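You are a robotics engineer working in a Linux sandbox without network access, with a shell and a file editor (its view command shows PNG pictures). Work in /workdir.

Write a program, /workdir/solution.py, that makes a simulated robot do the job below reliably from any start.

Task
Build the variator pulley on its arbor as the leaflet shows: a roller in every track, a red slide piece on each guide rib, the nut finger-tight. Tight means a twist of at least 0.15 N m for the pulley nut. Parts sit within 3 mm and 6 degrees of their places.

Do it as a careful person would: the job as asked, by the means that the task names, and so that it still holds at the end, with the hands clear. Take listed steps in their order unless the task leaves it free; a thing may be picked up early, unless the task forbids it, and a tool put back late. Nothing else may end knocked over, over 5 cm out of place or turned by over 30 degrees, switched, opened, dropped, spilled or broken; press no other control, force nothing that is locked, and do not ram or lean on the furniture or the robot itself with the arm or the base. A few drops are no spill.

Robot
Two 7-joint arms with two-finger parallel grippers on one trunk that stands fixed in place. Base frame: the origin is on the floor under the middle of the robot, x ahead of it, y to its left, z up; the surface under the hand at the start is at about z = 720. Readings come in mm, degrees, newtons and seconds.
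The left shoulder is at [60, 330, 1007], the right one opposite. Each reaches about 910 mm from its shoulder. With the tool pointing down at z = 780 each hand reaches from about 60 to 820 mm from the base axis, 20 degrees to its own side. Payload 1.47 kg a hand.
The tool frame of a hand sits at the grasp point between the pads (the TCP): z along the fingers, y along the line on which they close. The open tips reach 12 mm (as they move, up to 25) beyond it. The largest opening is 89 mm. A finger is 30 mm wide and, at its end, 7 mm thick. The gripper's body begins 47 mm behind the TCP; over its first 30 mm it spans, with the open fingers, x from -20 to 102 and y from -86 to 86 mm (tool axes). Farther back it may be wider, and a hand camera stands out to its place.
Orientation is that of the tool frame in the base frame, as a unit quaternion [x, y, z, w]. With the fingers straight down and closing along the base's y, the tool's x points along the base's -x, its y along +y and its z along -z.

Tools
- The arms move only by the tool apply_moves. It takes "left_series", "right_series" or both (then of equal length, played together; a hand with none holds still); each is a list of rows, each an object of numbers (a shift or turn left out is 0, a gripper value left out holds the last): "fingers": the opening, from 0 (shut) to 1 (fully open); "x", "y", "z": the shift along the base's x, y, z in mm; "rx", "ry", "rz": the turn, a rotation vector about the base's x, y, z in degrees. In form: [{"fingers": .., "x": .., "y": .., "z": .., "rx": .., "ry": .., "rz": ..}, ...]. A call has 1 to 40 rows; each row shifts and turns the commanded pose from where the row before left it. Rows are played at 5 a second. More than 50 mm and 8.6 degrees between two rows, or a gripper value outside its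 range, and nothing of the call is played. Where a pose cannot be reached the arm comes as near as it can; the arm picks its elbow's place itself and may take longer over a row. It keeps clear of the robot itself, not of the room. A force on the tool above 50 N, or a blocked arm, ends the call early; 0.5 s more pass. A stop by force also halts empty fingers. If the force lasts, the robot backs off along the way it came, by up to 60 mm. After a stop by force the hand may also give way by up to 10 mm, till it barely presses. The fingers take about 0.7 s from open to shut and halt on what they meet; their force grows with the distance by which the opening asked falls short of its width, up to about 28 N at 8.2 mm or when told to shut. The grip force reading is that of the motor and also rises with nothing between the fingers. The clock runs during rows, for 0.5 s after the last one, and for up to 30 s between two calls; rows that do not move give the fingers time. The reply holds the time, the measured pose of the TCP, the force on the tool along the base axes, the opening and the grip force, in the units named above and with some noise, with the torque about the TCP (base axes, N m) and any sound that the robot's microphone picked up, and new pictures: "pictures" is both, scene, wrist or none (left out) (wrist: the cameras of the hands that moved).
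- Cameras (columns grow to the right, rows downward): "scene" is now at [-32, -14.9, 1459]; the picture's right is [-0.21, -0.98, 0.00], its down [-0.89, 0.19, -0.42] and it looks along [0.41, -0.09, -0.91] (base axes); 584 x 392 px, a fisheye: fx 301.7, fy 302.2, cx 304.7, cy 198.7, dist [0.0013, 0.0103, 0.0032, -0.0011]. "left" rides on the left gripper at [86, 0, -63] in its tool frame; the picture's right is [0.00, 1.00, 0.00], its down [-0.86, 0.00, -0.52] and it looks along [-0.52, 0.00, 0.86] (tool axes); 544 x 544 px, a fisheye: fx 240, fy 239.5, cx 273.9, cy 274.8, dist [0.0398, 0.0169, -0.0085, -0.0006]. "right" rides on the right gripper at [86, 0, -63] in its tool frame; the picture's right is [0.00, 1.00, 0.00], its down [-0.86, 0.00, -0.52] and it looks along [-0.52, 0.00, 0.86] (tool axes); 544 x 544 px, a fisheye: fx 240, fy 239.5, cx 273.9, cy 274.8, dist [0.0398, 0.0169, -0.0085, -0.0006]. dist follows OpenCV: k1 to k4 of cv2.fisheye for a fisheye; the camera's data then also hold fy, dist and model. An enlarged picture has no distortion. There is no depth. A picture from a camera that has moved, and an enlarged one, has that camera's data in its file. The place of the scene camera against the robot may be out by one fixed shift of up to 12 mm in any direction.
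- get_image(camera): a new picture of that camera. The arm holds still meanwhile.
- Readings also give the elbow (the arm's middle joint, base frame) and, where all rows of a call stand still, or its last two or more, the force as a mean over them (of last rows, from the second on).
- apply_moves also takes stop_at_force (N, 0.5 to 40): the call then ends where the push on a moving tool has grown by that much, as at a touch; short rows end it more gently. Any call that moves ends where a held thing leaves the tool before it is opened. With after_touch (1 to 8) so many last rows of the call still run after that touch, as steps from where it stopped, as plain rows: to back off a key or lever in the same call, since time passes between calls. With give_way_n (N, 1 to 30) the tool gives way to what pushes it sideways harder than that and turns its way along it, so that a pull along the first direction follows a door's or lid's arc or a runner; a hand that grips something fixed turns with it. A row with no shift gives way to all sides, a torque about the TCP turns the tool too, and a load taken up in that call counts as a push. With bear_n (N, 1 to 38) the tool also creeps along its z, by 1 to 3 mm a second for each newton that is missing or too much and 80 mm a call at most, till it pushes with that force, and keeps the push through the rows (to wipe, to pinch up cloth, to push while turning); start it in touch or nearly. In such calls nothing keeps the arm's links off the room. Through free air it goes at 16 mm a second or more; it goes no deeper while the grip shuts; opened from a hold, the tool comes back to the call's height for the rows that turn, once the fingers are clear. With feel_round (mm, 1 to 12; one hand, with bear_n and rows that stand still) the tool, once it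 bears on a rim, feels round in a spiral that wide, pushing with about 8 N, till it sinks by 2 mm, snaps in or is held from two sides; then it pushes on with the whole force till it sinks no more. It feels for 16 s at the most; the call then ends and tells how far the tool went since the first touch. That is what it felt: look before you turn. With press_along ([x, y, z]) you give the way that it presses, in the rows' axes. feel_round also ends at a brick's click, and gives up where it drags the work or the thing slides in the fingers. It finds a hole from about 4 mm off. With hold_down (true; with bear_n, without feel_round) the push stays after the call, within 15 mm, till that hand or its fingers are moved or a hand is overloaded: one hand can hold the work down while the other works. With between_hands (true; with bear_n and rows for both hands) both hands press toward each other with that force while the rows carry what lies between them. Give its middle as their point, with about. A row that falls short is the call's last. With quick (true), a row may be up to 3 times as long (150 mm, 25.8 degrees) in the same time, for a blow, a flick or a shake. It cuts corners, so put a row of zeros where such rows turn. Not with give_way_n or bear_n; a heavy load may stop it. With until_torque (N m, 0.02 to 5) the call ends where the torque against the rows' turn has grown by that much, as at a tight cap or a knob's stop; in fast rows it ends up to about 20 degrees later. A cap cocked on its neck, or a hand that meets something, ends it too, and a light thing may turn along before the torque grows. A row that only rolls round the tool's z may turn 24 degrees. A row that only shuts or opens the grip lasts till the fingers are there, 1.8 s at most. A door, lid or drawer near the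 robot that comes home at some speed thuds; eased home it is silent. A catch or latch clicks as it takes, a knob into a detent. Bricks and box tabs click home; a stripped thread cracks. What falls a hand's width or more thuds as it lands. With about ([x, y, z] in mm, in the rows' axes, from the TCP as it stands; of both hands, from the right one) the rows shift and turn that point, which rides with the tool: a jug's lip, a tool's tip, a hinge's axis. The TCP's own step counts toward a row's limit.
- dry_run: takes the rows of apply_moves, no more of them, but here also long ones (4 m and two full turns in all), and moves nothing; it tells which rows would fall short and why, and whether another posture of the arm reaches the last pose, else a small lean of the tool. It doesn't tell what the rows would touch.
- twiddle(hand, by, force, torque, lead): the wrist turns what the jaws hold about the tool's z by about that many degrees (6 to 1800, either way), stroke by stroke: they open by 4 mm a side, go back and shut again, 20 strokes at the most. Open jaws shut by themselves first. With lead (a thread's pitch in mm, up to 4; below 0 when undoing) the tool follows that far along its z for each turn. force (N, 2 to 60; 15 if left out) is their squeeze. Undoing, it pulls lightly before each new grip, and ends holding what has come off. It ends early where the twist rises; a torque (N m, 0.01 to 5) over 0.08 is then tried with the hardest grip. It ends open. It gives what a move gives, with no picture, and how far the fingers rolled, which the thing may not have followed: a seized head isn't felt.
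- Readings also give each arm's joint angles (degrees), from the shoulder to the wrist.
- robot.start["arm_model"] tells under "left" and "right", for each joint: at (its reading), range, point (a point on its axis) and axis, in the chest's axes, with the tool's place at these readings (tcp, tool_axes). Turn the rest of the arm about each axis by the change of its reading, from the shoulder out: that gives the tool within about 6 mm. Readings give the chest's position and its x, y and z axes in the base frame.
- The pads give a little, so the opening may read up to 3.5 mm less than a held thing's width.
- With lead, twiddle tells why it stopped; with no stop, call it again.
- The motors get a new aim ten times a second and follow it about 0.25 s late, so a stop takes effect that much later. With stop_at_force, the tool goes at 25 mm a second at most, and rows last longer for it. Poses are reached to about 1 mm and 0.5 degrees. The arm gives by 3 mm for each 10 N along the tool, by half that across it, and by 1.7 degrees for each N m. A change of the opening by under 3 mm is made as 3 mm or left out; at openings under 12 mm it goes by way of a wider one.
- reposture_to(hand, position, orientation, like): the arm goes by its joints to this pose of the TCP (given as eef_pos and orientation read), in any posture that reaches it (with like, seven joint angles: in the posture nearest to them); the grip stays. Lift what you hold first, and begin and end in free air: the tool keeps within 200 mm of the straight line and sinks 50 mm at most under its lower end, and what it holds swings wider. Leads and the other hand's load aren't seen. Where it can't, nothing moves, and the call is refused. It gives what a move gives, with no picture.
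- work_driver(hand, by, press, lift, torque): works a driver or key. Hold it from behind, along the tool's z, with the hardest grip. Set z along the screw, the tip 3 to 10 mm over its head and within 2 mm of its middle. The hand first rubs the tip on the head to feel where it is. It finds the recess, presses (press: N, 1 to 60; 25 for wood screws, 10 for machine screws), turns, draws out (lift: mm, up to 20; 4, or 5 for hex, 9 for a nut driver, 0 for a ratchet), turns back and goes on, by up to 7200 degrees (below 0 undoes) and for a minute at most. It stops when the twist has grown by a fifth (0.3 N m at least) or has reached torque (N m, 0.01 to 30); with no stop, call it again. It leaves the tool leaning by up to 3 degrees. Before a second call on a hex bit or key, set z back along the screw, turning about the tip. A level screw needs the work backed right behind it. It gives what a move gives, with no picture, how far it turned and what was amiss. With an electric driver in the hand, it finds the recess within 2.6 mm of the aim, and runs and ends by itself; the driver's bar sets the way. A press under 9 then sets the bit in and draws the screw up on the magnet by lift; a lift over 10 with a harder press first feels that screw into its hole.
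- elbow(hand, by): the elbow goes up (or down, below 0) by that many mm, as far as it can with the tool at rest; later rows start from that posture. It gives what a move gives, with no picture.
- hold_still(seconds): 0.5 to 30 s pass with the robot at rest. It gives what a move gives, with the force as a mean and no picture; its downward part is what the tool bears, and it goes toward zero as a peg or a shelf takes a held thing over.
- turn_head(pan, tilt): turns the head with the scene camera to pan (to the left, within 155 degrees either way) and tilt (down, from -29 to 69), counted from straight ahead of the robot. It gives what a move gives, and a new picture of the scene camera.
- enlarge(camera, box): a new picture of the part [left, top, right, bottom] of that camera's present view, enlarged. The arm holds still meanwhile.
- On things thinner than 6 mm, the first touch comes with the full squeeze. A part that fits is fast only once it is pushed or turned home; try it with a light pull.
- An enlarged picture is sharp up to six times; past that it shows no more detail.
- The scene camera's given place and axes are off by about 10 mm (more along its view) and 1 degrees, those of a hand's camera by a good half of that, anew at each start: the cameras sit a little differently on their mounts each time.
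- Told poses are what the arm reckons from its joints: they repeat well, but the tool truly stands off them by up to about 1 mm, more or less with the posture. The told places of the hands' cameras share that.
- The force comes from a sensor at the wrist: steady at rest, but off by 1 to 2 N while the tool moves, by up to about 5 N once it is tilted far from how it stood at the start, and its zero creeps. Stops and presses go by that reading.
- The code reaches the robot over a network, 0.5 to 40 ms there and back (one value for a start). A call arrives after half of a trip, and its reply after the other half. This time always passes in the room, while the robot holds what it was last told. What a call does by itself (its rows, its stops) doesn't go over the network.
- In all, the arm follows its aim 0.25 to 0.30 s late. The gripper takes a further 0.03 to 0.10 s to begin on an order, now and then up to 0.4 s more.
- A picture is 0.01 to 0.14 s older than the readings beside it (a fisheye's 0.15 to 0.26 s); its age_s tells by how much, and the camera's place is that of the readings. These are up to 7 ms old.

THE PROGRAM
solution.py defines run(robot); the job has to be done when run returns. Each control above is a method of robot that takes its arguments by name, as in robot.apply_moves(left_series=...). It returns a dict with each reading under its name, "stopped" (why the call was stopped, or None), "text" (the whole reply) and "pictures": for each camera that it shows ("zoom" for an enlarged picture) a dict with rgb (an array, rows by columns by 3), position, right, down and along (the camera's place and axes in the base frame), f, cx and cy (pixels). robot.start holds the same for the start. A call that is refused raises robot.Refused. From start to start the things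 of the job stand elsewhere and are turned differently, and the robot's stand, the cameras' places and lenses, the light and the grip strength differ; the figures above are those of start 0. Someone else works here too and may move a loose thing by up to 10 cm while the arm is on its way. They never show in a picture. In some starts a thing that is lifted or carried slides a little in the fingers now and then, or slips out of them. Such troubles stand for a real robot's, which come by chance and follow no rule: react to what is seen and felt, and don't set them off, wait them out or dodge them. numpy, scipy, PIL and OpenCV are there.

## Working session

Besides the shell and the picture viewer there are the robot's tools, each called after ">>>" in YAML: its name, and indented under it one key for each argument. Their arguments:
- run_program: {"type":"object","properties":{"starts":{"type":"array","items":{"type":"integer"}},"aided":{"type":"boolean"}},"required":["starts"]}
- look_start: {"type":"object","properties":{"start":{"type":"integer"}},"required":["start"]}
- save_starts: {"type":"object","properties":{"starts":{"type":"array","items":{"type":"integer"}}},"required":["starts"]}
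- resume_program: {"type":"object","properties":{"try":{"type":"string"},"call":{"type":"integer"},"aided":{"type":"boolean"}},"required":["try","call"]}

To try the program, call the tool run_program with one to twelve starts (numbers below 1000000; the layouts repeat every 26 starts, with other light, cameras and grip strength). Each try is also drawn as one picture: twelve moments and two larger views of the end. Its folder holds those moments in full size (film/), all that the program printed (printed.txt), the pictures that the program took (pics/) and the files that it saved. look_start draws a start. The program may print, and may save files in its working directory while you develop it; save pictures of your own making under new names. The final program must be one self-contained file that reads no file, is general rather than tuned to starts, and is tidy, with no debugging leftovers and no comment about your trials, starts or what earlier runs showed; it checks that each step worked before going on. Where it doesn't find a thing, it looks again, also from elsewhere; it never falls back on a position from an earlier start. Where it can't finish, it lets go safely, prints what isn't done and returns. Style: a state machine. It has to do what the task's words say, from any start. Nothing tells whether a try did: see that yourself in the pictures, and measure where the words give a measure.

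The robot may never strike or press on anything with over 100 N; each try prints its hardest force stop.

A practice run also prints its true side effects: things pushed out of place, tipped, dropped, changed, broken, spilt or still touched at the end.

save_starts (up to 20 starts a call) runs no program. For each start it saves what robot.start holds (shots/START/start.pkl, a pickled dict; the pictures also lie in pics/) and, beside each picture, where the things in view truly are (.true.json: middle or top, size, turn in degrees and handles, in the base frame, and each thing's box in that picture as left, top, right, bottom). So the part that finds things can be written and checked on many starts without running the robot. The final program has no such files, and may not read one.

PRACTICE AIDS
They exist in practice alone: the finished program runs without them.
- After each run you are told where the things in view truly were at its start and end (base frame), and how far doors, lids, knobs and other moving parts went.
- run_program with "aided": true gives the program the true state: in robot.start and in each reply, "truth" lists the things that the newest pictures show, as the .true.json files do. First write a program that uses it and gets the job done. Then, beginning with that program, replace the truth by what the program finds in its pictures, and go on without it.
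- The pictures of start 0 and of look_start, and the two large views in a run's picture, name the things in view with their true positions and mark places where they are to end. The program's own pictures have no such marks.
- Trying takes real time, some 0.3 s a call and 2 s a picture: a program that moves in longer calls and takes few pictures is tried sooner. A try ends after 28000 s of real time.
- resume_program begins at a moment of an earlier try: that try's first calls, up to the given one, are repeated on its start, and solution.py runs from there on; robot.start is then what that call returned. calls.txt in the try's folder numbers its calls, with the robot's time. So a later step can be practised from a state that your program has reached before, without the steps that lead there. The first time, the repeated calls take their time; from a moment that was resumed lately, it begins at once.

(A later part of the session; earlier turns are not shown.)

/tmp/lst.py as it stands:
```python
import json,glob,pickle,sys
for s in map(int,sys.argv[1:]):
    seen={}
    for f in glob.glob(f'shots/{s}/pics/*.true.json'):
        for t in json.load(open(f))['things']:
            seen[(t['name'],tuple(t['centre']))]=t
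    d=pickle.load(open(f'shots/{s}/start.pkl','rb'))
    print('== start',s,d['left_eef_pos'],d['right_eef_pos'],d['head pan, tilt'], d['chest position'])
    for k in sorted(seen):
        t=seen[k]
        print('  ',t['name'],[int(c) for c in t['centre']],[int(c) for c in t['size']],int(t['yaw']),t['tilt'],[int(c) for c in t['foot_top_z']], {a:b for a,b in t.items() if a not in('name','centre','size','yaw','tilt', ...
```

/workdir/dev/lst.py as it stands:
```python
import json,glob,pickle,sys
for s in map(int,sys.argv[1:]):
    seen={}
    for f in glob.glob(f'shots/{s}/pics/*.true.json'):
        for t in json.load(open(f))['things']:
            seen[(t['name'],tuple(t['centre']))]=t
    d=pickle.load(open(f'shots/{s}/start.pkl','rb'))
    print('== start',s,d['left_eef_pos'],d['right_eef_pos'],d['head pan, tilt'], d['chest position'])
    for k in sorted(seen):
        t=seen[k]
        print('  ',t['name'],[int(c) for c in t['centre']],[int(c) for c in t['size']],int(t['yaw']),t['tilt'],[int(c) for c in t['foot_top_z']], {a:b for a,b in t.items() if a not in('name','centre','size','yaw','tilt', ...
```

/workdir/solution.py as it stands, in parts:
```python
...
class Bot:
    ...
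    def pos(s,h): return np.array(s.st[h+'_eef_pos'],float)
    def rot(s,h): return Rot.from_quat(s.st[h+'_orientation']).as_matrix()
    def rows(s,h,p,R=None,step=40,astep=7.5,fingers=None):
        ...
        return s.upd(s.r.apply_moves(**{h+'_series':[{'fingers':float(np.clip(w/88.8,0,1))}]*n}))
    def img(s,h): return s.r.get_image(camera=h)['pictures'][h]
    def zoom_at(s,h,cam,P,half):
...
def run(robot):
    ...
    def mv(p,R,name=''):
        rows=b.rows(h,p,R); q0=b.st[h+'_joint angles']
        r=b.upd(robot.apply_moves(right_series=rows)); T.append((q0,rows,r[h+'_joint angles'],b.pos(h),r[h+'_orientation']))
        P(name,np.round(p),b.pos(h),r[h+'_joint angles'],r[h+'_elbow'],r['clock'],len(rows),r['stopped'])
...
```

```bash
cd /workdir
cat > /tmp/a.py <<'E'
import pickle,numpy as np,glob
from scipy.spatial.transform import Rotation as Rot
np.set_printoptions(precision=1,suppress=True,linewidth=200)
m=pickle.load(open('shots/16/start.pkl','rb'))['arm_model']['right']
def fk(q):
    P=np.array(m['point'])+[0,0,1007]; A=np.array(m['axis']); T=np.array(m['tcp'])+[0,0,1007]; TA=np.array(m['tool_axes'])
    for i in range(6,-1,-1):
        R=Rot.from_rotvec(np.radians(q[i]-m['at'][i])*A[i]).as_matrix()
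        P[i+1:]=(P[i+1:]-P[i])@R.T+P[i]; A[i+1:]=A[i+1:]@R.T; T=R@(T-P[i])+P[i]; TA=TA@R.T
    return T,TA.T,np.r_[np.cross(A,T-P).T,A.T*300]
T=pickle.load(open(glob.glob('runs/010*/moves.pkl')[0],'rb'))
for q0,rows,q1,p1,_ in T:
    q=np.array(q0,float); p,R,_=fk(q)
    for r in rows:
        for k in range(2):
            p=p+np.array([r['x'],r['y'],r['z']])/2; R=Rot.from_rotvec(np.array([r['rx'],r['ry'],r['rz']])/2,degrees=True).as_matrix()@R
            for it in range(3):
                pp,RR,J=fk(q); e=np.r_[p-pp,300*Rot.from_matrix(R@RR.T).as_rotvec()]
                q+=np.degrees(J.T@np.linalg.solve(J@J.T+25*np.eye(6),e))
    print(np.array(q1),'err',q-q1,fk(np.array(q1))[0]-p1)
E
python3 /tmp/a.py
```

```text
[  64.6   16.8  -48.6  129.3   18.9   41.2 -147.3] err [ 0.8  0.  -0.8  0.2  0.6 -0.1 -0.4] [-0.4 -0.4 -0.1]
[ 42.4  54.4 -47.6  66.   38.6  74.7 -82. ] err [-0.  -0.4  0.6  0.3 -0.6 -0.4  0.3] [0.1 0.2 0.3]
[ 64.5  55.8 -57.8  72.1  46.1  75.7  -1.2] err [-0.2 -0.4  0.6  0.2 -0.4 -0.2 -0.4] [-0.1 -0.  -0.3]
[ 99.5   7.5 -97.  129.5   9.9  51.6 -93.9] err [-1.3 -0.6  1.6 -0.3 -1.1  0.2  1.1] [ 0.2 -0.2 -0.1]
[  21.2   65.4  -44.6   49.    40.5   77.5 -101.4] err [-0.1 -0.5  0.9  0.9 -0.6 -0.7 -0.2] [0.2 0.2 0.3]
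[ 92.5  47.  -69.4 104.2  48.9  65.    6.3] err [-0.2  0.1  0.2 -0.3 -0.1  0.4 -0.2] [0.2 0.2 0.7]
[117.   53.8 -73.7 127.   63.1  22.8   5. ] err [-0.4 -0.6  0.5  0.2 -0.2 -0.9 -0.1] [-0.   0.8  0.5]
[107.1  58.4 -46.6 128.8  73.4 -31.9   8.2] err [ 0.3  0.5 -0.3 -0.4  0.8  0.3 -0.2] [-0.2  0.1  0.3]
[ 93.   39.1 -73.7 116.9  44.5  59.4  -3.1] err [ 0.1 -0.7  0.2  0.6 -0.2 -0.7 -0. ] [0.4 0.1 0.4]
[ 97.   54.1 -83.5 115.8  58.4  70.2  79.2] err [-0.2 -0.2  0.1 -0.2 -0.   0.1 -0.2] [-0.2  0.3  0.2]
[ 53.5  38.1 -56.2 127.2  98.5  97.9  31.4] err [ 0.8  0.7 -0.9 -0.   0.5  0.4  0.3] [-0.2 -0.   0.1]
[ 96.7  51.8 -82.2 116.2  56.8  68.   80.1] err [-0.3 -1.1  0.6 -0.2 -1.  -0.2  0.2] [ 0.1 -0.1 -0.4]
[ 117.1   23.9 -115.6  138.4   26.2   55.3  -46.6] err [ 0.1 -0.9 -0.  -0.2 -0.9 -0.3  1.1] [-0.2 -0.  -0.1]
[ 139.2   20.6 -147.9  127.5   11.8   70.5 -174. ] err [ 1.3 -0.2 -1.  -0.  -0.9 -0.1  0.3] [-0.5 -0.1 -0.5]
[ 175.5  -61.6 -134.6   61.1  -55.2   56.7 -117.4] err [  6.2   5.1 -14.7   2.   14.5  -6.2  -4.4] [-0.4  0.3 -0.7]
[ 175.5  -81.1  -90.1   61.3  -90.    89.4 -103.1] err [ 20.2  18.2 -39.7  -6.8  45.8 -10.9  -1.6] [ 0.3 -0.9 -0.1]
[ 100.5  -81.6  -54.8  121.3  -62.8  113.9 -109.5] err [ 0.3  0.4 -0.1 -0.6  0.2  0.4 -0.2] [0.6 0.  0.2]
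[117.1 -88.9 -83.8 133.3 -84.8  94.  -89.4] err [-0.3  0.2 -0.1  0.2 -0.1 -0.4  0. ] [-0.1  0.1 -0.3]
[ 101.   -81.1  -54.9  120.5  -62.3  114.3 -109.7] err [-0.2 -0.1 -0.   0.3 -0.2 -0.1  0.1] [-0.3 -0.3  0.2]
[ 17.9  13.6  -1.4 130.7   0.7  35.6  16. ] err [ 0.3 -0.1 -0.4  0.  -0.1  0.1  0.1] [0.3 0.3 0.4]
[19.1 49.9  1.5 62.5 -1.8 67.6 20.7] err [ 1.  -0.  -2.1 -0.   2.2 -0.  -1.1] [-0.4  0.9 -0.7]
[ 15.2  -1.    1.3 121.1   0.1  59.9  16.4] err [ 0.3  0.1 -0.2 -0.2 -0.1  0.2  0.1] [-0.3  0.6 -0.1]
```

```bash
mkdir -p /workdir/dev/src; cd /workdir
cat > dev/build.py <<'E'
import glob,sys
src=[open(f).read().strip('\n') for f in sorted(glob.glob('/workdir/dev/src/*.py'))]
open('/workdir/dev/sol.py','w').write('\n\n\n'.join(src)+'\n')
src+=[open(f).read().strip('\n') for f in sys.argv[1:]]
open('/workdir/solution.py','w').write('\n\n\n'.join(src)+'\n')
E
cat > dev/src/00_head.py <<'E'
"""Builds the variator pulley on its arbor.

Lengths are in mm, angles in degrees, forces in N. A pose is a 4 x 4 matrix in the base frame.
"""
import math

import cv2
import numpy as np
from scipy.optimize import least_squares
from scipy.spatial.transform import Rotation

X, Y, Z = np.eye(3)


# ---------------------------------------------------------------- poses

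def unit(v):
    v = np.asarray(v, float)
    return v / np.maximum(np.linalg.norm(v, axis=-1, keepdims=True), 1e-12)


def shift(*offset):
    pose = np.eye(4)
    pose[:3, 3] = offset if len(offset) == 3 else offset[0]
    return pose


def turn(vector):
    """The pose that turns about the origin by a rotation vector."""
    pose = np.eye(4)
    pose[:3, :3] = cv2.Rodrigues(np.radians(np.asarray(vector, float)))[0]
    return pose


def turn_about(point, vector):
    return shift(point) @ turn(vector) @ shift(-np.asarray(point, float))


def turn_onto(a, b):
    """The shortest rotation vector that takes direction a to direction b."""
    axis = np.cross(a, b)
    return unit(axis) * math.degrees(math.atan2(np.linalg.norm(axis), np.dot(a, b)))


def rotation_vector(pose):
    return Rotation.from_matrix(pose[:3, :3]).as_rotvec(degrees=True)


def inverse(pose):
    back = np.eye(4)
    back[:3, :3] = pose[:3, :3].T
    back[:3, 3] = -pose[:3, :3].T @ pose[:3, 3]
    return back


def place(pose, points):
    return np.asarray(points, float) @ pose[:3, :3].T + pose[:3, 3]


def origin(pose):
    return pose[:3, 3].copy()


def at(pose, point):
    """The same orientation at another point."""
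    moved = pose.copy()
    moved[:3, 3] = point
    return moved


def distance(a, b):
    return float(np.linalg.norm(origin(a) - origin(b)))


def angle(a, b):
    return math.degrees(math.atan2(np.linalg.norm(np.cross(a, b)), np.dot(a, b)))


def azimuth(v):
    return math.degrees(math.atan2(v[1], v[0]))


def heading(degrees):
    return np.array([math.cos(math.radians(degrees)), math.sin(math.radians(degrees)), 0.0])


def wrap(degrees, period=360.0):
    return (degrees + period / 2) % period - period / 2


def tool_pose(point, spin, lean=(0.0, 0.0, 0.0)):
    """A tool pointing down with its camera towards the azimuth spin, then leaned by a rotation vector."""
    return shift(point) @ turn(lean) @ turn(spin * Z) @ turn(180 * X)


def spin_and_lean(pose):
    lean = turn_onto(-Z, pose[:3, 2])
    return azimuth((turn(-lean) @ pose)[:3, 0]), lean
E
cat > dev/src/10_mesh.py <<'E'
# ---------------------------------------------------------------- shapes

def solid(*rings):
    """Triangles of the closed surface through rings of equal length; the last ring joins the first."""
    a = np.array(rings, float)
    b, c = np.roll(a, -1, 1), np.roll(a, -1, 0)
    d = np.roll(b, -1, 0)
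    faces = np.concatenate([np.stack(f, 2).reshape(-1, 3, 3) for f in ((a, b, d), (a, d, c))])
    area = np.linalg.norm(np.cross(faces[:, 1] - faces[:, 0], faces[:, 2] - faces[:, 0]), axis=1)
    faces = faces[area > 1e-6]
    return faces if np.linalg.det(faces).sum() > 0 else faces[:, ::-1]


def ring(radius, z, sides=48):
    t = np.arange(sides) * 2 * math.pi / sides
    return np.stack([radius * np.cos(t), radius * np.sin(t), np.full(sides, z)], 1)


def lathe(profile, sides=48):
    return solid(*[ring(radius, z, sides) for radius, z in profile])


def slab(outline, y0, y1, hub=None):
    """An outline in x and z, drawn out along y. All its corners are in sight of the hub."""
    hub = np.mean(outline, 0) if hub is None else hub
    middle = [hub] * len(outline)
    return solid(*[[(x, y, z) for x, z in corners]
                   for corners, y in ((middle, y0), (outline, y0), (outline, y1), (middle, y1))])


def box(x0, x1, y0, y1, z0, z1):
    return slab([(x0, z0), (x1, z0), (x1, z1), (x0, z1)], y0, y1)


def around(faces, count, start=0.0):
    """Copies of a solid, evenly spaced about z."""
    return [place(turn((start + 360 * i / count) * Z), faces) for i in range(count)]


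class Shape:
    """A union of solids that can tell which of its edges are seen from a point."""

    def __init__(self, *solids):
        self.faces = np.concatenate(solids)
        self.normals = unit(np.cross(self.faces[:, 1] - self.faces[:, 0], self.faces[:, 2] - self.faces[:, 0]))
        self.corners = np.unique(self.faces.reshape(-1, 3).round(4), axis=0)
        self.middle = (self.corners.min(0) + self.corners.max(0)) / 2
        self.radius = float(np.linalg.norm(self.corners - self.middle, axis=1).max())
        ends, sides, first = [], [], 0
        for faces in solids:
            unmatched = {}
            for i, face in enumerate(faces.round(4).tolist()):
                for k in range(3):
                    a, b = tuple(face[k - 1]), tuple(face[k])
                    if (b, a) in unmatched:
                        ends.append((a, b))
                        sides.append((first + i, unmatched.pop((b, a))))
                    else:
                        unmatched[a, b] = first + i
            first += len(faces)
        self.ends, self.sides = np.array(ends), np.array(sides)
        self.sharp = (self.normals[self.sides[:, 0]] * self.normals[self.sides[:, 1]]).sum(1) < 0.87

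    def facing(self, eye):
        return ((eye - self.faces[:, 0]) * self.normals).sum(1) > 1e-3

    def hides(self, eye, points):
        """Which points lie behind the shape, seen from the eye."""
        rays = points - eye
        far = np.linalg.norm(rays, axis=1)
        hidden = np.zeros(len(points), bool)
        near = np.linalg.norm(np.cross(rays, self.middle - eye), axis=1) < self.radius * far
        if near.any():
            dual = np.linalg.inv(self.faces[self.facing(eye)] - eye).astype(np.float32)
            a, b, c = (rays[near].astype(np.float32) @ dual[:, :, k].T for k in range(3))
            hidden[near] = ((a >= 0) & (b >= 0) & (c >= 0) & (a + b + c > 1 + 0.25 / far[near, None])).any(1)
        return hidden

    def edges(self, eye, step):
        """Points about a step apart on the visible creases and contours, and their directions."""
        front = self.facing(eye)[self.sides]
        ends = self.ends[(front[:, 0] != front[:, 1]) | (self.sharp & front[:, 0])]
        span = ends[:, 1] - ends[:, 0]
        length = np.linalg.norm(span, axis=1)
        total = np.cumsum(length)
        marks = np.arange(step / 2, total[-1], step)
        which = np.searchsorted(total, marks)
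        points = ends[which, 1] - span[which] * ((total[which] - marks) / length[which])[:, None]
        seen = ~self.hides(eye, points)
        return points[seen], unit(span[which])[seen]

    def skin(self, step):
        """Points about a step apart all over the surface."""
        points = []
        for face in self.faces:
            n = math.ceil(np.linalg.norm(face - np.roll(face, 1, 0), axis=1).max() / step)
            i, j = np.nonzero(np.add.outer(np.arange(n + 1), np.arange(n + 1)) <= n)
            points.append(np.stack([i, j, n - i - j], 1) / n @ face)
        points = np.concatenate(points)
        return points[np.unique((points / step).round(), axis=0, return_index=True)[1]]
E
cat > dev/src/30_arm.py <<'E'
# ---------------------------------------------------------------- arms

FULL_OPENING = 88.8
ROW_SHIFT, ROW_TURN = 45.0, 8.0
UPRIGHT_POSTURE = np.array([0.0, -8.0, 0.0, 126.0, 0.0, 62.0, 0.0])


class Trouble(Exception):
    """A step did not go as planned; the state machine takes a fresh look."""


def waypoints(start, goal, winding=0, step=ROW_SHIFT):
    """Poses one row apart from start to goal; winding adds whole turns to the spin."""
    (spin0, lean0), (spin1, lean1) = spin_and_lean(start), spin_and_lean(goal)
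    spin = wrap(spin1 - spin0) + 360 * winding
    swing = abs(spin) + np.linalg.norm(lean1 - lean0)
    count = max(1, math.ceil(distance(start, goal) / step), math.ceil(swing / ROW_TURN))
    return [tool_pose(origin(start) + t * (origin(goal) - origin(start)), spin0 + t * spin,
                      lean0 + t * (lean1 - lean0)) for t in np.arange(1, count + 1) / count]


class Arm:
    """One arm: its readings, a model of its joints, and its moves."""

    def __init__(self, robot, name):
        self.robot, self.name = robot, name
        model = robot.start["arm_model"][name]
        chest = np.array(robot.start["chest position"])
        self.rest = np.array(model["at"])
        self.limits = np.array(model["range"])
        self.pivots, self.axes = np.array(model["point"]) + chest, unit(model["axis"])
        self.rest_pose = shift(np.array(model["tcp"]) + chest)
        self.rest_pose[:3, :3] = Rotation.from_matrix(np.transpose(model["tool_axes"])).as_matrix()
        self.shoulder = self.pivots[0]
        self.sense = np.sign(self.axes[0, 2])
        self.lens = robot.start["pictures"][name]
        self.read(robot.start)
        self.aim = self.pose
        self.mounts = [inverse(self.pose) @ told_pose(self.lens)]
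        self.mount_error = np.eye(4)

    def read(self, reply):
        name = self.name
        self.pose = shift(reply[name + "_eef_pos"])
        self.pose[:3, :3] = Rotation.from_quat(reply[name + "_orientation"]).as_matrix()
        self.joints = np.array(reply[name + "_joint angles"])
        self.force = np.array(reply[name + "_force"])
        self.torque = np.array(reply[name + "_wrist_torque"])
        self.opening = reply[name + "_grip_width"]
        self.squeeze = reply[name + "_grasp_force"]
        return reply

    def forward(self, joints):
        """The tool's pose at these joint angles, and the Jacobian."""
        carried, pivots, axes = np.eye(4), np.empty((7, 3)), np.empty((7, 3))
        for i in range(7):
            pivots[i], axes[i] = place(carried, self.pivots[i]), carried[:3, :3] @ self.axes[i]
            joint = turn((joints[i] - self.rest[i]) * self.axes[i])
            joint[:3, 3] = self.pivots[i] - joint[:3, :3] @ self.pivots[i]
            carried = carried @ joint
        pose = carried @ self.rest_pose
        return pose, np.vstack([np.cross(axes, origin(pose) - pivots).T, 300 * axes.T])

    def follow(self, joints, poses):
        """The joint angles after following the poses with least joint motion; None where that fails."""
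        joints = np.array(joints, float)
        for goal in poses:
            for _ in range(12):
                pose, jacobian = self.forward(joints)
                miss = np.r_[origin(goal) - origin(pose), 300 * np.radians(rotation_vector(goal @ inverse(pose)))]
                if np.linalg.norm(miss) < 0.7:
                    break
                joints += np.degrees(jacobian.T @ np.linalg.solve(jacobian @ jacobian.T + 25 * np.eye(6), miss))
            else:
                return None
            clear = np.minimum(joints - self.limits[:, 0], self.limits[:, 1] - joints)
            if clear.min() < 3 or joints[3] < 26:
                return None
        return joints

    def route(self, joints, start, goals):
        """Rows' poses through the goals and the joint angles at the end, or None if out of reach."""
        poses = []
        for goal in goals:
            spin = wrap(spin_and_lean(goal)[0] - spin_and_lean(start)[0])
            for winding in (0, -np.sign(spin)):
                leg = waypoints(start, goal, winding)
                after = self.follow(joints, leg)
                if after is not None:
                    break
            else:
                return None
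            poses, joints, start = poses + leg, after, goal
        return poses, joints

    def upright(self, goal):
        """The posture high over the bench, elbow up, from which the goal lies straight ahead."""
        bearing = azimuth(origin(goal) - 250 * goal[:3, 2] - self.shoulder)
        joints = UPRIGHT_POSTURE.copy()
        joints[0] = self.sense * np.clip(bearing, -60, 60)
        joints[6] = np.clip(self.sense * wrap(self.sense * joints[0] - spin_and_lean(goal)[0]), -170, 170)
        return joints

    def reposture(self, joints):
        pose = self.forward(joints)[0]
        quaternion = Rotation.from_matrix(pose[:3, :3]).as_quat()
        try:
            self.read(self.robot.reposture_to(hand=self.name, position=origin(pose).tolist(),
                                              orientation=quaternion.tolist(), like=joints.tolist()))
        except self.robot.Refused as refusal:
            raise Trouble(f"the {self.name} arm cannot change its posture: {refusal}")
        self.aim = self.pose

    def play(self, poses, opening=None, **options):
        """Moves through the poses, a row each. Returns why it stopped early, or None."""
        for first in range(0, len(poses), 40):
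            rows = []
            for pose in poses[first:first + 40]:
                step = np.r_[origin(pose) - origin(self.aim), rotation_vector(pose @ inverse(self.aim))]
                rows.append(dict(zip(("x", "y", "z", "rx", "ry", "rz"), step.round(4).tolist())))
                self.aim = pose
            if opening is not None:
                rows[0]["fingers"] = float(np.clip(opening / FULL_OPENING, 0, 1))
            reply = self.read(self.robot.apply_moves(**{self.name + "_series": rows}, **options))
            askew = np.linalg.norm(rotation_vector(self.pose @ inverse(self.aim)))
            if reply["stopped"] or distance(self.pose, self.aim) > 4 or askew > 3:
                self.aim = self.pose
                return reply["stopped"] or "it fell short"
        return None

    def go(self, *goals, opening=None):
        """Moves through free air."""
        route = self.route(self.joints, self.aim, goals)
        if route is None:
            raise Trouble(f"the {self.name} arm has no way to {origin(goals[-1]).round()}")
        stop = self.play(route[0], opening)
        if stop:
            raise Trouble(f"the {self.name} arm stopped: {stop}")

    def feel(self, goal, force, step=2.0):
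        """Moves slowly to the goal. Returns whether it met something on the way."""
        return bool(self.play(waypoints(self.aim, goal, step=step), stop_at_force=force))

    def grip(self, opening):
        self.play([self.aim], opening)

    def rest_for(self, seconds=0.5):
        self.read(self.robot.hold_still(seconds=seconds))

    def mount(self):
        """The camera's told pose in the tool frame."""
        mounts = np.array(self.mounts)
        mount = shift(mounts[:, :3, 3].mean(0))
        mount[:3, :3] = Rotation.from_matrix(mounts[:, :3, :3]).mean().as_matrix()
        return mount

    def look(self, points, margin=0.0):
        """An enlarged picture of the points, with a margin in mm around them."""
        camera = self.pose @ self.mount() @ self.mount_error
        local = place(inverse(camera), np.reshape(points, (-1, 3)))
        pixels = fisheye_pixels(self.lens, local)
        half = np.ptp(pixels, axis=0).max() / 2 + margin * self.lens["f"] / np.linalg.norm(local, axis=1).min()
        half = np.clip(half, 44, 170)
        size = self.lens["rgb"].shape[1::-1]
        middle = np.clip((pixels.min(0) + pixels.max(0)) / 2, half, np.subtract(size, half + 1))
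        frame = np.r_[middle - half, middle + half].round().astype(int).tolist()
        picture = self.robot.enlarge(camera=self.name, box=frame)["pictures"]["zoom"]
        view = View(picture, self.mount_error)
        self.mounts.append(inverse(self.pose) @ view.told)
        view.tool, view.opening = view.told @ inverse(self.mount()), self.opening
        return view
E
cat > dev/src/20_view.py <<'E'
# ---------------------------------------------------------------- pictures

def told_pose(picture):
    pose = shift(picture["position"])
    pose[:3, :3] = Rotation.from_matrix(np.stack([picture[k] for k in ("right", "down", "along")], 1)).as_matrix()
    return pose


def fisheye_pixels(lens, local):
    off_axis = np.maximum(np.hypot(local[:, 0], local[:, 1]), 1e-9)
    theta = np.arctan2(off_axis, local[:, 2])
    bent = theta * (1 + sum(k * theta ** (2 * i + 2) for i, k in enumerate(lens["dist"])))
    return local[:, :2] * (bent / off_axis)[:, None] * [lens["f"], lens["fy"]] + [lens["cx"], lens["cy"]]


def sample(image, pixels):
    """Bilinear values of an image at an array of pixels of shape (rows, columns, 2)."""
    return cv2.remap(image, pixels.astype(np.float32), None, cv2.INTER_LINEAR)


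class View:
    """An enlarged picture with its pinhole camera, and the tool pose and opening of its hand."""

    def __init__(self, picture, mount_error):
        self.rgb = np.ascontiguousarray(picture["rgb"])
        self.f, self.centre = picture["f"], np.array([picture["cx"], picture["cy"]])
        self.told = told_pose(picture)
        self.pose = self.told @ mount_error
        self.tool = self.opening = None
        self.gradients = {}

    def project(self, points):
        local = place(inverse(self.pose), points)
        return self.centre + self.f * local[..., :2] / np.maximum(local[..., 2:], 1.0)

    def inside(self, pixels, margin=2.0):
        return ((pixels >= margin) & (pixels <= np.subtract(self.rgb.shape[1::-1], 1 + margin))).all(-1)

    def rays(self, pixels):
        flat = (np.asarray(pixels, float) - self.centre) / self.f
        return unit(np.concatenate([flat, np.ones_like(flat[..., :1])], -1) @ self.pose[:3, :3].T)

    def on_level(self, pixels, z):
        """Where the pixels' rays reach the height z."""
        rays, eye = self.rays(pixels), origin(self.pose)
        return eye + rays * (z - eye[2]) / np.minimum(rays[..., 2:], -1e-3)

    def scale(self, point):
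        """Pixels to the mm at a point."""
        return self.f / max(place(inverse(self.pose), point)[2], 1.0)

    def gradient(self, blur):
        """The colour gradients along columns and rows, in units of the picture's own grain."""
        if blur not in self.gradients:
            smooth = cv2.GaussianBlur(np.log(self.rgb.astype(np.float32) + 30), (0, 0), blur)
            dx, dy = (cv2.Sobel(smooth, cv2.CV_32F, *order) / 8 for order in ((1, 0), (0, 1)))
            grain = max(float(np.median(np.sqrt((dx ** 2 + dy ** 2).sum(2)))), 0.004 / blur)
            self.gradients[blur] = dx / grain, dy / grain
        return self.gradients[blur]

    def contrast(self, pixels, normals, offsets, blur):
        """How strong an edge across the normals is at each offset from the pixels."""
        spots = pixels[:, None] + offsets[:, None] * normals[:, None]
        dx, dy = (sample(g, spots) for g in self.gradient(blur))
        nx, ny = (normals[:, k, None, None].astype(np.float32) for k in range(2))
        across = np.sqrt(((dx * nx + dy * ny) ** 2).sum(2))
        along = np.sqrt(((dx * ny - dy * nx) ** 2).sum(2))
        return across, np.maximum(across - 1.5 * along, 0)


def visible_edges(shape, pose, view, screens, step):
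    """Edge points of the shape that the view shows (shape frame), their pixels and pixel normals."""
    eye = origin(view.pose)
    points, directions = shape.edges(place(inverse(pose), eye), step)
    world = place(pose, points)
    pixels = view.project(world)
    seen = view.inside(pixels, 3)
    for screen, screen_pose in screens:
        back = inverse(screen_pose)
        seen[seen] = ~screen.hides(place(back, eye), place(back, world[seen]))
    along = view.project(world + 0.1 * directions @ pose[:3, :3].T) - pixels
    seen &= np.linalg.norm(along, axis=1) > 0.025 * view.scale(origin(pose))
    return points[seen], pixels[seen], unit(along[seen, ::-1] * [1, -1])


def edge_peaks(view, pixels, normals, reach, blur, keep=4):
    """Offsets and strengths (0 to 1) of the strongest edges within reach along each normal."""
    spacing = max(0.5, blur / 2)
    count = math.ceil(reach / spacing) + 1
    offsets = np.arange(-count, count + 1) * spacing
    across, aligned = view.contrast(pixels, normals, offsets, blur)
    before, here, after = across[:, :-2], across[:, 1:-1], across[:, 2:]
    strength = np.where((here > before) & (here >= after), aligned[:, 1:-1] ** 2, 0)
    strength = strength / (strength + 12)
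    found = offsets[1:-1] + spacing * np.clip(0.5 * (before - after) / np.minimum(before - 2 * here + after, -1e-6), -1, 1)
    best = np.argsort(-strength, 1)[:, :keep]
    return np.take_along_axis(found, best, 1), np.take_along_axis(strength, best, 1)


def soft_match(offsets, strengths, moved, spread):
    """For edge points moved along their normals: how far the likeliest edges lie, and how sure that is."""
    gaps = offsets - moved[:, None]
    weights = strengths * np.exp(-0.5 * (gaps / spread) ** 2)
    total = weights.sum(1)
    return (weights * gaps).sum(1) / (total + 1e-9), total / (total + 0.3), weights.max(1)


def fit(shape, pose, views, screens=(), reach=3.0, loose=(5, 5, 5, 20, 20, 20), points=260):
    """Fits the shape's edges to the pictures. Returns the pose and the share of edges that were found.

    reach is how far the edges may lie from where they are expected, and loose how far the pose may
    be off, along and about the base axes. screens are the (shape, pose) pairs that may be in the way.
    """
    start, stiffness = pose, 1 / np.square(np.maximum(loose, 1e-3))
    step = max(0.7, 14 * shape.radius / points)
    score = 0.0
    while True:
        lines, middle = [], origin(pose)
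        for view in views:
            scale = view.scale(middle)
            fine = max(1.5 / scale, 0.2)
            spread = max(reach / 2, fine) * scale
            local, pixels, normals = visible_edges(shape, pose, view, [*screens, *hand_screens(view)], step)
            if len(local) > 5:
                blur = 1.3 if spread < 6 else 2.6
                lines.append((view, scale, spread, local, pixels, normals,
                              *edge_peaks(view, pixels, normals, 2.5 * spread, blur)))
        if not lines:
            return pose, 0.0
        for narrow in (1.0, 1.0, 0.8, 0.65):
            drift = np.r_[origin(pose) - origin(start), rotation_vector(pose @ inverse(start))]
            matrix, pull, found = np.diag(stiffness), -stiffness * drift, []
            for view, scale, spread, local, pixels, normals, offsets, strengths in lines:
                world = place(pose, local)
                now = view.project(world)
                gap, sure, best = soft_match(offsets, strengths, ((now - pixels) * normals).sum(1), spread * narrow)
                depth = (world - origin(view.pose)) @ view.pose[:3, 2]
                slope = np.c_[view.f * normals, -((now - view.centre) * normals).sum(1)] @ view.pose[:3, :3].T
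                slope /= depth[:, None]
                rows = np.c_[slope, np.radians(np.cross(world - origin(pose), slope))]
                weighted = rows * (sure / (2 * spread) ** 2)[:, None]
                matrix, pull = matrix + weighted.T @ rows, pull + weighted.T @ gap
                found.append(best)
            change = np.linalg.solve(matrix, pull)
            pose = shift(change[:3]) @ turn_about(origin(pose), change[3:]) @ pose
        score = float(np.concatenate(found).mean())
        if reach < 0.3:
            return pose, score
        reach *= 0.55
E
cat > dev/src/15_parts.py <<'E'
# ---------------------------------------------------------------- the hand

def tip_depth(opening):
    """How far the finger tips reach beyond the tool's origin: they swing on 55 mm links."""
    return math.sqrt(55.0 ** 2 - (opening / 2 - 8.9) ** 2) - 29.9


def hand_screens(view):
    return []
E
cat > dev/rec.py <<'E'
import pickle as _pickle
_LOG = open('log.txt', 'w')
def log(*a):
    with np.printoptions(precision=2, suppress=True, linewidth=200):
        print(*a, file=_LOG, flush=True)
def dump_view(v):
    return dict(rgb=v.rgb, f=v.f, centre=v.centre, told=v.told, pose=v.pose, tool=v.tool, opening=v.opening)
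E
cat > dev/exp_geo.py <<'E'
def vantage(arm, point, spin, dist, ray=22, lean=0):
    pose = tool_pose((0,0,0), spin) @ turn(lean*Y)
    d = pose[:3,:3] @ np.array([-math.sin(math.radians(ray)),0,math.cos(math.radians(ray))])
    return at(pose, np.array(point) - dist*d - pose[:3,:3] @ origin(arm.mount()))
def goto(arm, goal):
    up = at(goal, [*origin(goal)[:2], max(origin(goal)[2], 880)])
    up0 = at(arm.aim, [*origin(arm.aim)[:2], max(origin(arm.aim)[2], 880)])
    r = arm.route(arm.joints, arm.aim, [up0, up, goal])
    if r is not None and abs(r[1][2]) < 50:
        arm.go(up0, up, goal); return True
    q = arm.upright(goal); p = arm.forward(q)[0]
    if arm.route(q, p, [up, goal]) is None: log('unreachable', origin(goal)); return False
    arm.go(up0); arm.go(at(arm.aim, origin(arm.forward(arm.upright(arm.aim))[0])))
    arm.reposture(q); arm.go(up, goal); return True
def run(robot):
    L, R = Arm(robot, 'left'), Arm(robot, 'right')
    T = {}
    for t in robot.start['truth']: T.setdefault(t['name'], []).append(t)
    D = []
    def shot(arm, tag, P, rad, spin, dist, ray=22, lean=0):
        g = vantage(arm, P, spin, dist, ray, lean)
        if not goto(arm, g): return
        arm.rest_for(); v = arm.look([P], rad); D.append(dict(tag=tag, arm=arm.name, P=P, **dump_view(v))); log(tag, spin, lean, origin(g), origin(arm.pose), arm.joints, v.f)
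    R.go(tool_pose((350,-450,1000), 150))
    C = [430, 250, 720]
    for spin, lean, d in ((120,0,230),(60,-15,250),(0,15,200),(-60,0,160),(-120,-10,300),(-120,15,200),(0,-15,170),(90,10,320)):
        shot(L, 'cal', C, d*0.42, spin, d, 12, lean)
    for w in (88.8, 50, 20):
        L.grip(w); L.rest_for()
        for sy in (-1, 1):
            v = L.look([place(L.pose, [0, sy*w/2, 0])], 30); D.append(dict(tag='finger', arm='left', **dump_view(v)))
    L.grip(88.8)
    for name, rad, dist in (('sliding pulley', 62, 190), ('ramp plate', 55, 180), ('pulley arbor', 85, 240)):
        P = T[name][0]['centre']
        for spin, ray, lean in ((135,25,0),(50,5,-5),(-40,30,10),(-130,30,25),(-130,5,-5),(90,30,25)):
            shot(L, name, P, rad, spin, dist, ray, lean)
        if name == 'pulley arbor':
            shot(L, 'tip', np.array(P)+[0,0,35], 25, -130, 170, 30, 25)
            shot(L, 'tip', np.array(P)+[0,0,35], 25, 90, 170, 30, 25)
    L.go(at(L.aim, origin(L.aim)+[0,0,60])); L.go(at(L.aim, (400,450,1000)))
    for name, i in (('pulley nut',0),('steel sleeve',0),('roller weight',0),('slide piece',0),('slide piece',1),('pulley washer',0)):
        P = T[name][i]['centre']
        for spin, ray, lean in ((150,30,5),(90,25,15),(-100,30,25),(-100,15,0)):
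            shot(R, f'{name} {i}', P, 22, spin, 175, ray, lean)
    P = np.mean([t['centre'] for t in T['pulley washer']], 0) + [-100, 0, -8]
    for spin, ray, lean in ((150,15,0),(90,15,0),(-100,20,10)):
        shot(R, 'board', P, 170, spin, 300, ray, lean)
    C = [430, -100, 720]
    for spin, lean, d in ((120,0,230),(60,-15,250),(0,15,200),(-60,0,160),(-120,-10,300),(-120,15,200),(0,-15,170),(90,10,320)):
        shot(R, 'cal', C, d*0.42, spin, d, 12, lean)
    for w in (88.8, 50, 20):
        R.grip(w); R.rest_for()
        for sy in (-1, 1):
            v = R.look([place(R.pose, [0, sy*w/2, 0])], 30); D.append(dict(tag='finger', arm='right', **dump_view(v)))
    _pickle.dump((D, T), open('geo.pkl', 'wb'))
E
python3 dev/build.py dev/rec.py dev/exp_geo.py; python3 - <<'E'
import sys,pickle,time; sys.path.insert(0,'/workdir/dev')
from sol import *
class R: start=pickle.load(open('/workdir/shots/11/start.pkl','rb'))
np.set_printoptions(precision=1,suppress=True)
for n in ('left','right'):
    a=Arm(R,n)
    g=tool_pose((650,100,800),70)
    q=a.upright(g); p=a.forward(q)[0]; print(q,origin(p),spin_and_lean(p))
    t=time.time(); r=a.route(q,p,[g]); print(r and r[1],time.time()-t)
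E
python3 dev/lst.py 11 | cut -c1-80
```

```text
[ 21.3  -8.    0.  126.    0.   62.   91.3] [456.8 175.2 965.2] (69.99357179716384, array([-0., -0.,  0.]))
[21.3 42.3 -0.  84.3 -0.  53.5 91.3] 0.004099369049072266
[ 36.1  -8.    0.  126.    0.   62.  -33.9] [404.3 -79.  965.2] (70.00805957334389, array([-0.,  0.,  0.]))
None 0.014518499374389648
== start 11 [409.0, 216.5, 1061.5] [485.8, -252.1, 1016.0] [27.3, 53.6] [-0.0, -
   oil filler plug [765, -382, 1005] [29, 29, 37] -91 90 [991, 1020] 
   pulley arbor [635, 166, 769] [130, 140, 98] 68 0 [720, 818] 
   pulley nut [512, -114, 736] [25, 25, 13] -73 8 [728, 744] 
   pulley washer [700, -42, 737] [26, 26, 2] -91 0 [736, 738] 
   pulley washer [701, 13, 737] [26, 26, 2] -91 0 [736, 738] 
   ramp plate [709, 426, 741] [90, 90, 11] -64 0 [736, 747] 
   roller weight [450, -116, 726] [13, 16, 16] -40 90 [720, 733] 
   roller weight [532, 39, 736] [13, 16, 16] -52 6 [727, 745] 
   roller weight [580, -117, 736] [13, 16, 16] -132 6 [727, 745] 
   roller weight [601, 13, 736] [13, 16, 16] 144 6 [727, 745] 
   roller weight [663, 45, 736] [13, 16, 16] -55 6 [727, 745] 
   roller weight [697, -98, 736] [13, 16, 16] -125 6 [727, 745] 
   slide piece [631, -84, 736] [11, 13, 16] 122 0 [728, 744] 
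   slide piece [666, 0, 736] [11, 13, 16] 3 0 [728, 744] 
   sliding pulley [596, 339, 751] [100, 100, 30] 136 0 [736, 766] 
   steel sleeve [645, -52, 743] [20, 20, 30] -97 0 [728, 758] 
```

>>> run_program:
  starts: [24,50,11]
  aided: true

```text
start 24: the program crashed; ended at 150 s after 96 calls; force stops 0; side effects: none; picture: runs/011_start24/film.png
truly, at the start (base frame, mm): pulley arbor middle [615.0, 209.0, 769.0], turned 116.0 degrees; pulley washer middle [755.0, 66.0, 737.0], turned -81.0 degrees; steel sleeve middle [621.0, 95.0, 730.0], turned -168.0 degrees; sliding pulley middle [479.0, 428.0, 751.0], turned 100.0 degrees; roller weight middle [680.0, -86.0, 736.0], turned 26.0 degrees; roller weight middle [552.0, -4.0, 736.0], turned -82.0 degrees; roller weight middle [715.0, 83.0, 736.0], turned 10.0 degrees; roller weight middle [472.0, -80.0, 728.0], turned -75.0 degrees; roller weight middle [667.0, -4.0, 736.0], turned 30.0 degrees; slide piece middle [706.0, 14.0, 736.0], turned -67.0 degrees; slide piece middle [582.0, -78.0, 738.0], turned -130.0 degrees; slide piece middle [514.0, 68.0, 728.0], turned -18.0 degrees; ramp plate middle [612.0, 413.0, 741.0], turned -74.0 degrees; pulley nut middle [679.0, -41.0, 734.0], turned 120.0 degrees; roller board middle [665.0, -5.0, 730.0], turned -81.0 degrees; cover bolt middle [882.0, -329.0, 916.0], turned 94.0 degrees
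truly, at the end (base frame, mm): pulley arbor middle [615.0, 209.0, 769.0], turned 116.0 degrees; pulley washer middle [755.0, 66.0, 737.0], turned -81.0 degrees; pulley washer middle [764.0, 11.0, 737.0], turned -81.0 degrees; steel sleeve middle [621.0, 95.0, 730.0], turned -168.0 degrees; sliding pulley middle [479.0, 428.0, 751.0], turned 100.0 degrees; roller weight middle [680.0, -86.0, 736.0], turned 26.0 degrees; roller weight middle [552.0, -4.0, 736.0], turned -82.0 degrees; roller weight middle [715.0, 83.0, 736.0], turned 10.0 degrees; roller weight middle [472.0, -80.0, 728.0], turned -75.0 degrees; roller weight middle [790.0, -31.0, 736.0], turned -57.0 degrees; roller weight middle [667.0, -4.0, 736.0], turned 30.0 degrees; slide piece middle [706.0, 14.0, 736.0], turned -67.0 degrees; slide piece middle [582.0, -78.0, 738.0], turned -130.0 degrees; slide piece middle [514.0, 68.0, 728.0], turned -18.0 degrees; ramp plate middle [612.0, 413.0, 741.0], turned -74.0 degrees; pulley nut middle [679.0, -41.0, 734.0], turned 120.0 degrees
Traceback (most recent call last):
  File "solution.py", line 584, in run
    shot(L, 'tip', np.array(P)+[0,0,35], 25, -130, 170, 30, 25)
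    ~~~~^^^^^^^^^^^^^^^^^^^^^^^^^^^^^^^^^^^^^^^^^^^^^^^^^^^^^^^
  File "solution.py", line 568, in shot
    if not goto(arm, g): return
           ~~~~^^^^^^^^
  File "solution.py", line 556, in goto
    arm.go(up0, up, goal); return True
    ~~~~~~^^^^^^^^^^^^^^^
  File "solution.py", line 502, in go
    raise Trouble(f"the {self.name} arm stopped: {stop}")
<run_path>.Trouble: the left arm stopped: it fell short

start 50: the program crashed; ended at 248 s after 143 calls; force stops 0; side effects: none; picture: runs/011_start50/film.png
truly, at the start (base frame, mm): pulley arbor middle [615.0, 209.0, 769.0], turned 116.0 degrees; pulley washer middle [755.0, 66.0, 737.0], turned -81.0 degrees; pulley washer middle [764.0, 11.0, 737.0], turned -81.0 degrees; steel sleeve middle [621.0, 95.0, 730.0], turned -168.0 degrees; sliding pulley middle [479.0, 428.0, 751.0], turned 100.0 degrees; roller weight middle [680.0, -86.0, 736.0], turned 26.0 degrees; roller weight middle [552.0, -4.0, 736.0], turned -82.0 degrees; roller weight middle [715.0, 83.0, 736.0], turned 10.0 degrees; roller weight middle [472.0, -80.0, 728.0], turned -75.0 degrees; roller weight middle [790.0, -31.0, 736.0], turned -57.0 degrees; roller weight middle [667.0, -4.0, 736.0], turned 30.0 degrees; slide piece middle [706.0, 14.0, 736.0], turned -67.0 degrees; slide piece middle [582.0, -78.0, 738.0], turned -130.0 degrees; slide piece middle [514.0, 68.0, 728.0], turned -18.0 degrees; ramp plate middle [612.0, 413.0, 741.0], turned -74.0 degrees; pulley nut middle [679.0, -41.0, 734.0], turned 120.0 degrees
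truly, at the end (base frame, mm): pulley arbor middle [615.0, 209.0, 769.0], turned 116.0 degrees; pulley washer middle [755.0, 66.0, 737.0], turned -81.0 degrees; steel sleeve middle [621.0, 95.0, 730.0], turned -168.0 degrees; sliding pulley middle [479.0, 428.0, 751.0], turned 100.0 degrees; roller weight middle [680.0, -86.0, 736.0], turned 26.0 degrees; roller weight middle [552.0, -4.0, 736.0], turned -82.0 degrees; roller weight middle [715.0, 83.0, 736.0], turned 10.0 degrees; roller weight middle [472.0, -80.0, 728.0], turned -75.0 degrees; roller weight middle [667.0, -4.0, 736.0], turned 30.0 degrees; slide piece middle [706.0, 14.0, 736.0], turned -67.0 degrees; slide piece middle [582.0, -78.0, 738.0], turned -130.0 degrees; slide piece middle [514.0, 68.0, 728.0], turned -18.0 degrees; ramp plate middle [612.0, 413.0, 741.0], turned -74.0 degrees; pulley nut middle [679.0, -41.0, 734.0], turned 120.0 degrees; roller board middle [665.0, -5.0, 730.0], turned -81.0 degrees; pulley board middle [550.0, 395.0, 728.0], turned -74.0 degrees
Traceback (most recent call last):
  File "solution.py", line 596, in run
    shot(R, 'cal', C, d*0.42, spin, d, 12, lean)
    ~~~~^^^^^^^^^^^^^^^^^^^^^^^^^^^^^^^^^^^^^^^^
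  File "solution.py", line 568, in shot
    if not goto(arm, g): return
           ~~~~^^^^^^^^
  File "solution.py", line 556, in goto
    arm.go(up0, up, goal); return True
    ~~~~~~^^^^^^^^^^^^^^^
  File "solution.py", line 502, in go
    raise Trouble(f"the {self.name} arm stopped: {stop}")
<run_path>.Trouble: the right arm stopped: it fell short

start 11: the program crashed; ended at 215 s after 128 calls; force stops 0; side effects: none; picture: runs/011_start11/film.png
truly, at the start (base frame, mm): pulley arbor middle [635.0, 166.0, 769.0], turned 68.0 degrees; pulley washer middle [701.0, 13.0, 737.0], turned -91.0 degrees; pulley washer middle [700.0, -42.0, 737.0], turned -91.0 degrees; steel sleeve middle [645.0, -52.0, 743.0], turned -97.0 degrees; sliding pulley middle [596.0, 339.0, 751.0], turned 136.0 degrees; roller weight middle [532.0, 39.0, 736.0], turned -52.0 degrees; roller weight middle [580.0, -117.0, 736.0], turned -132.0 degrees; roller weight middle [697.0, -98.0, 736.0], turned -125.0 degrees; roller weight middle [663.0, 45.0, 736.0], turned -55.0 degrees; roller weight middle [601.0, 13.0, 736.0], turned 144.0 degrees; roller weight middle [450.0, -116.0, 726.0], turned -40.0 degrees; slide piece middle [666.0, 0.0, 736.0], turned 3.0 degrees; slide piece middle [631.0, -84.0, 736.0], turned 122.0 degrees; ramp plate middle [709.0, 426.0, 741.0], turned -64.0 degrees; pulley nut middle [512.0, -114.0, 736.0], turned -73.0 degrees; oil filler plug middle [765.0, -382.0, 1005.0], turned -91.0 degrees
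truly, at the end (base frame, mm): pulley arbor middle [635.0, 166.0, 769.0], turned 68.0 degrees; pulley washer middle [701.0, 13.0, 737.0], turned -91.0 degrees; pulley washer middle [700.0, -42.0, 737.0], turned -91.0 degrees; steel sleeve middle [645.0, -52.0, 743.0], turned -97.0 degrees; sliding pulley middle [596.0, 339.0, 751.0], turned 136.0 degrees; roller weight middle [532.0, 39.0, 736.0], turned -52.0 degrees; roller weight middle [580.0, -117.0, 736.0], turned -132.0 degrees; roller weight middle [697.0, -98.0, 736.0], turned -125.0 degrees; roller weight middle [663.0, 45.0, 736.0], turned -55.0 degrees; roller weight middle [601.0, 13.0, 736.0], turned 144.0 degrees; roller weight middle [450.0, -116.0, 726.0], turned -40.0 degrees; slide piece middle [738.0, -12.0, 728.0], turned -110.0 degrees; slide piece middle [666.0, 0.0, 736.0], turned 3.0 degrees; slide piece middle [631.0, -84.0, 736.0], turned 122.0 degrees; ramp plate middle [709.0, 426.0, 741.0], turned -64.0 degrees; pulley nut middle [512.0, -114.0, 736.0], turned -73.0 degrees
Traceback (most recent call last):
  File "solution.py", line 590, in run
    shot(R, f'{name} {i}', P, 22, spin, 175, ray, lean)
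    ~~~~^^^^^^^^^^^^^^^^^^^^^^^^^^^^^^^^^^^^^^^^^^^^^^^
  File "solution.py", line 568, in shot
    if not goto(arm, g): return
           ~~~~^^^^^^^^
  File "solution.py", line 556, in goto
    arm.go(up0, up, goal); return True
    ~~~~~~^^^^^^^^^^^^^^^
  File "solution.py", line 502, in go
    raise Trouble(f"the {self.name} arm stopped: {stop}")
<run_path>.Trouble: the right arm stopped: it fell short
```

```bash
cd /workdir; ls -d runs/011*; for r in runs/011*; do echo $r; ls $r; grep -c unreach $r/log.txt; wc -l $r/log.txt; done
```

```text
runs/011_start11
runs/011_start24
runs/011_start50
runs/011_start11
calls.txt
film
film.png
log.txt
pics
printed.txt
solution.py
2
36 runs/011_start11/log.txt
runs/011_start24
calls.txt
film
film.png
log.txt
pics
printed.txt
solution.py
0
26 runs/011_start24/log.txt
runs/011_start50
calls.txt
film
film.png
log.txt
pics
printed.txt
solution.py
15
56 runs/011_start50/log.txt
```

```bash
cd /workdir; tail -2 runs/011_start24/log.txt; tail -3 runs/011_start50/log.txt; tail -2 runs/011_start11/log.txt; cat > dev/rec.py <<'E'
import pickle as _pickle, os as _os, time as _time
_LOG = open('log.txt', 'w')
_CALLS = open('moves.txt', 'w')
def log(*a):
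    with np.printoptions(precision=2, suppress=True, linewidth=200):
        print(*a, file=_LOG, flush=True)
def dump_view(v):
    return dict(rgb=v.rgb, f=v.f, centre=v.centre, told=v.told, pose=v.pose, tool=v.tool, opening=v.opening)
class Tap:
    def __init__(s, robot):
        s._r = robot; s.start = robot.start; s.Refused = robot.Refused; s.n = 0; s.truth = robot.start.get('truth'); s.clock = 0
    def __getattr__(s, name):
        def call(**k):
            try:
                r = getattr(s._r, name)(**k)
            except s.Refused as e:
                s.n += 1; print(s.n, name, 'REFUSED', e, file=_CALLS, flush=True); raise
            s.n += 1
            if r.get('truth'): s.truth = r['truth']
            s.clock = r.get('clock', s.clock)
            h = k.get('hand') or k.get('camera') or ('left' if 'left_series' in k else 'right' if 'right_series' in k else getattr(s, 'h', 'left'))
            s.h = h
            a = {x: y for x, y in k.items() if not x.endswith('series')}
            rows = k.get(h + '_series')
            if rows: a['rows'] = len(rows); a['sum'] = [round(sum(w.get(c, 0) for w in rows), 1) for c in ('x', 'y', 'z', 'rx', 'ry', 'rz')]; a['f'] = [round(w['fingers'] * 88.8, 1) for w in rows if 'fingers' in w]
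            extra = [l for l in r['text'].split('\n') if not l.startswith(('left_', 'right_', 'clock', 'chest', 'head pan')) and 'joints allow' not in l and 'times; it has' not in l]
            print(s.n, s.clock, name, h, a, '->', *[r.get(h + x) for x in ('_eef_pos', '_force', '_wrist_torque', '_grip_width', '_grasp_force', '_joint angles') if h + x in r], ' | '.join(extra), file=_CALLS, flush=True)
            return r
        return call
E
python3 - <<'E'
s=open('/workdir/dev/exp_geo.py').read()
s=s.replace("def run(robot):\n","def run(robot):\n    robot = Tap(robot)\n")
s=s.replace("        if not goto(arm, g): return\n","        try:\n            if not goto(arm, g): return\n        except Trouble as e:\n            log('TROUBLE', robot.n, e, origin(g), origin(arm.pose), arm.joints); return\n")
open('/workdir/dev/exp_geo.py','w').write(s)
E
python3 dev/build.py dev/rec.py dev/exp_geo.py
```

```text
pulley arbor -130 -5 [646.83 246.82 950.23] [648.6 244.6 949.2] [ -17.4   26.3   33.9   90.2  -20.6   66.2 -108.6] 561.6
pulley arbor 90 25 [614.93 178.57 914.8 ] [617.5 176.3 914.3] [ 25.2  31.3  -1.5  83.8 -22.5  76.5 121.2] 703.0
unreachable [659.23  29.19 955.23]
unreachable [663.68  60.61 946.76]
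cal 120 0 [ 449.33 -134.03  881.43] [ 449.2 -137.3  882.3] [ 49.7  -0.3 -23.4 132.2   0.1  47.9 -93.9] 503.0
unreachable [651.45 -15.82 823.  ]
steel sleeve 0 -100 0 [652.31 -10.94 848.52] [652.5 -14.  848.8] [ 43.2  50.3 -25.3  66.1  20.6  67.9 118.3] 1356.4
```

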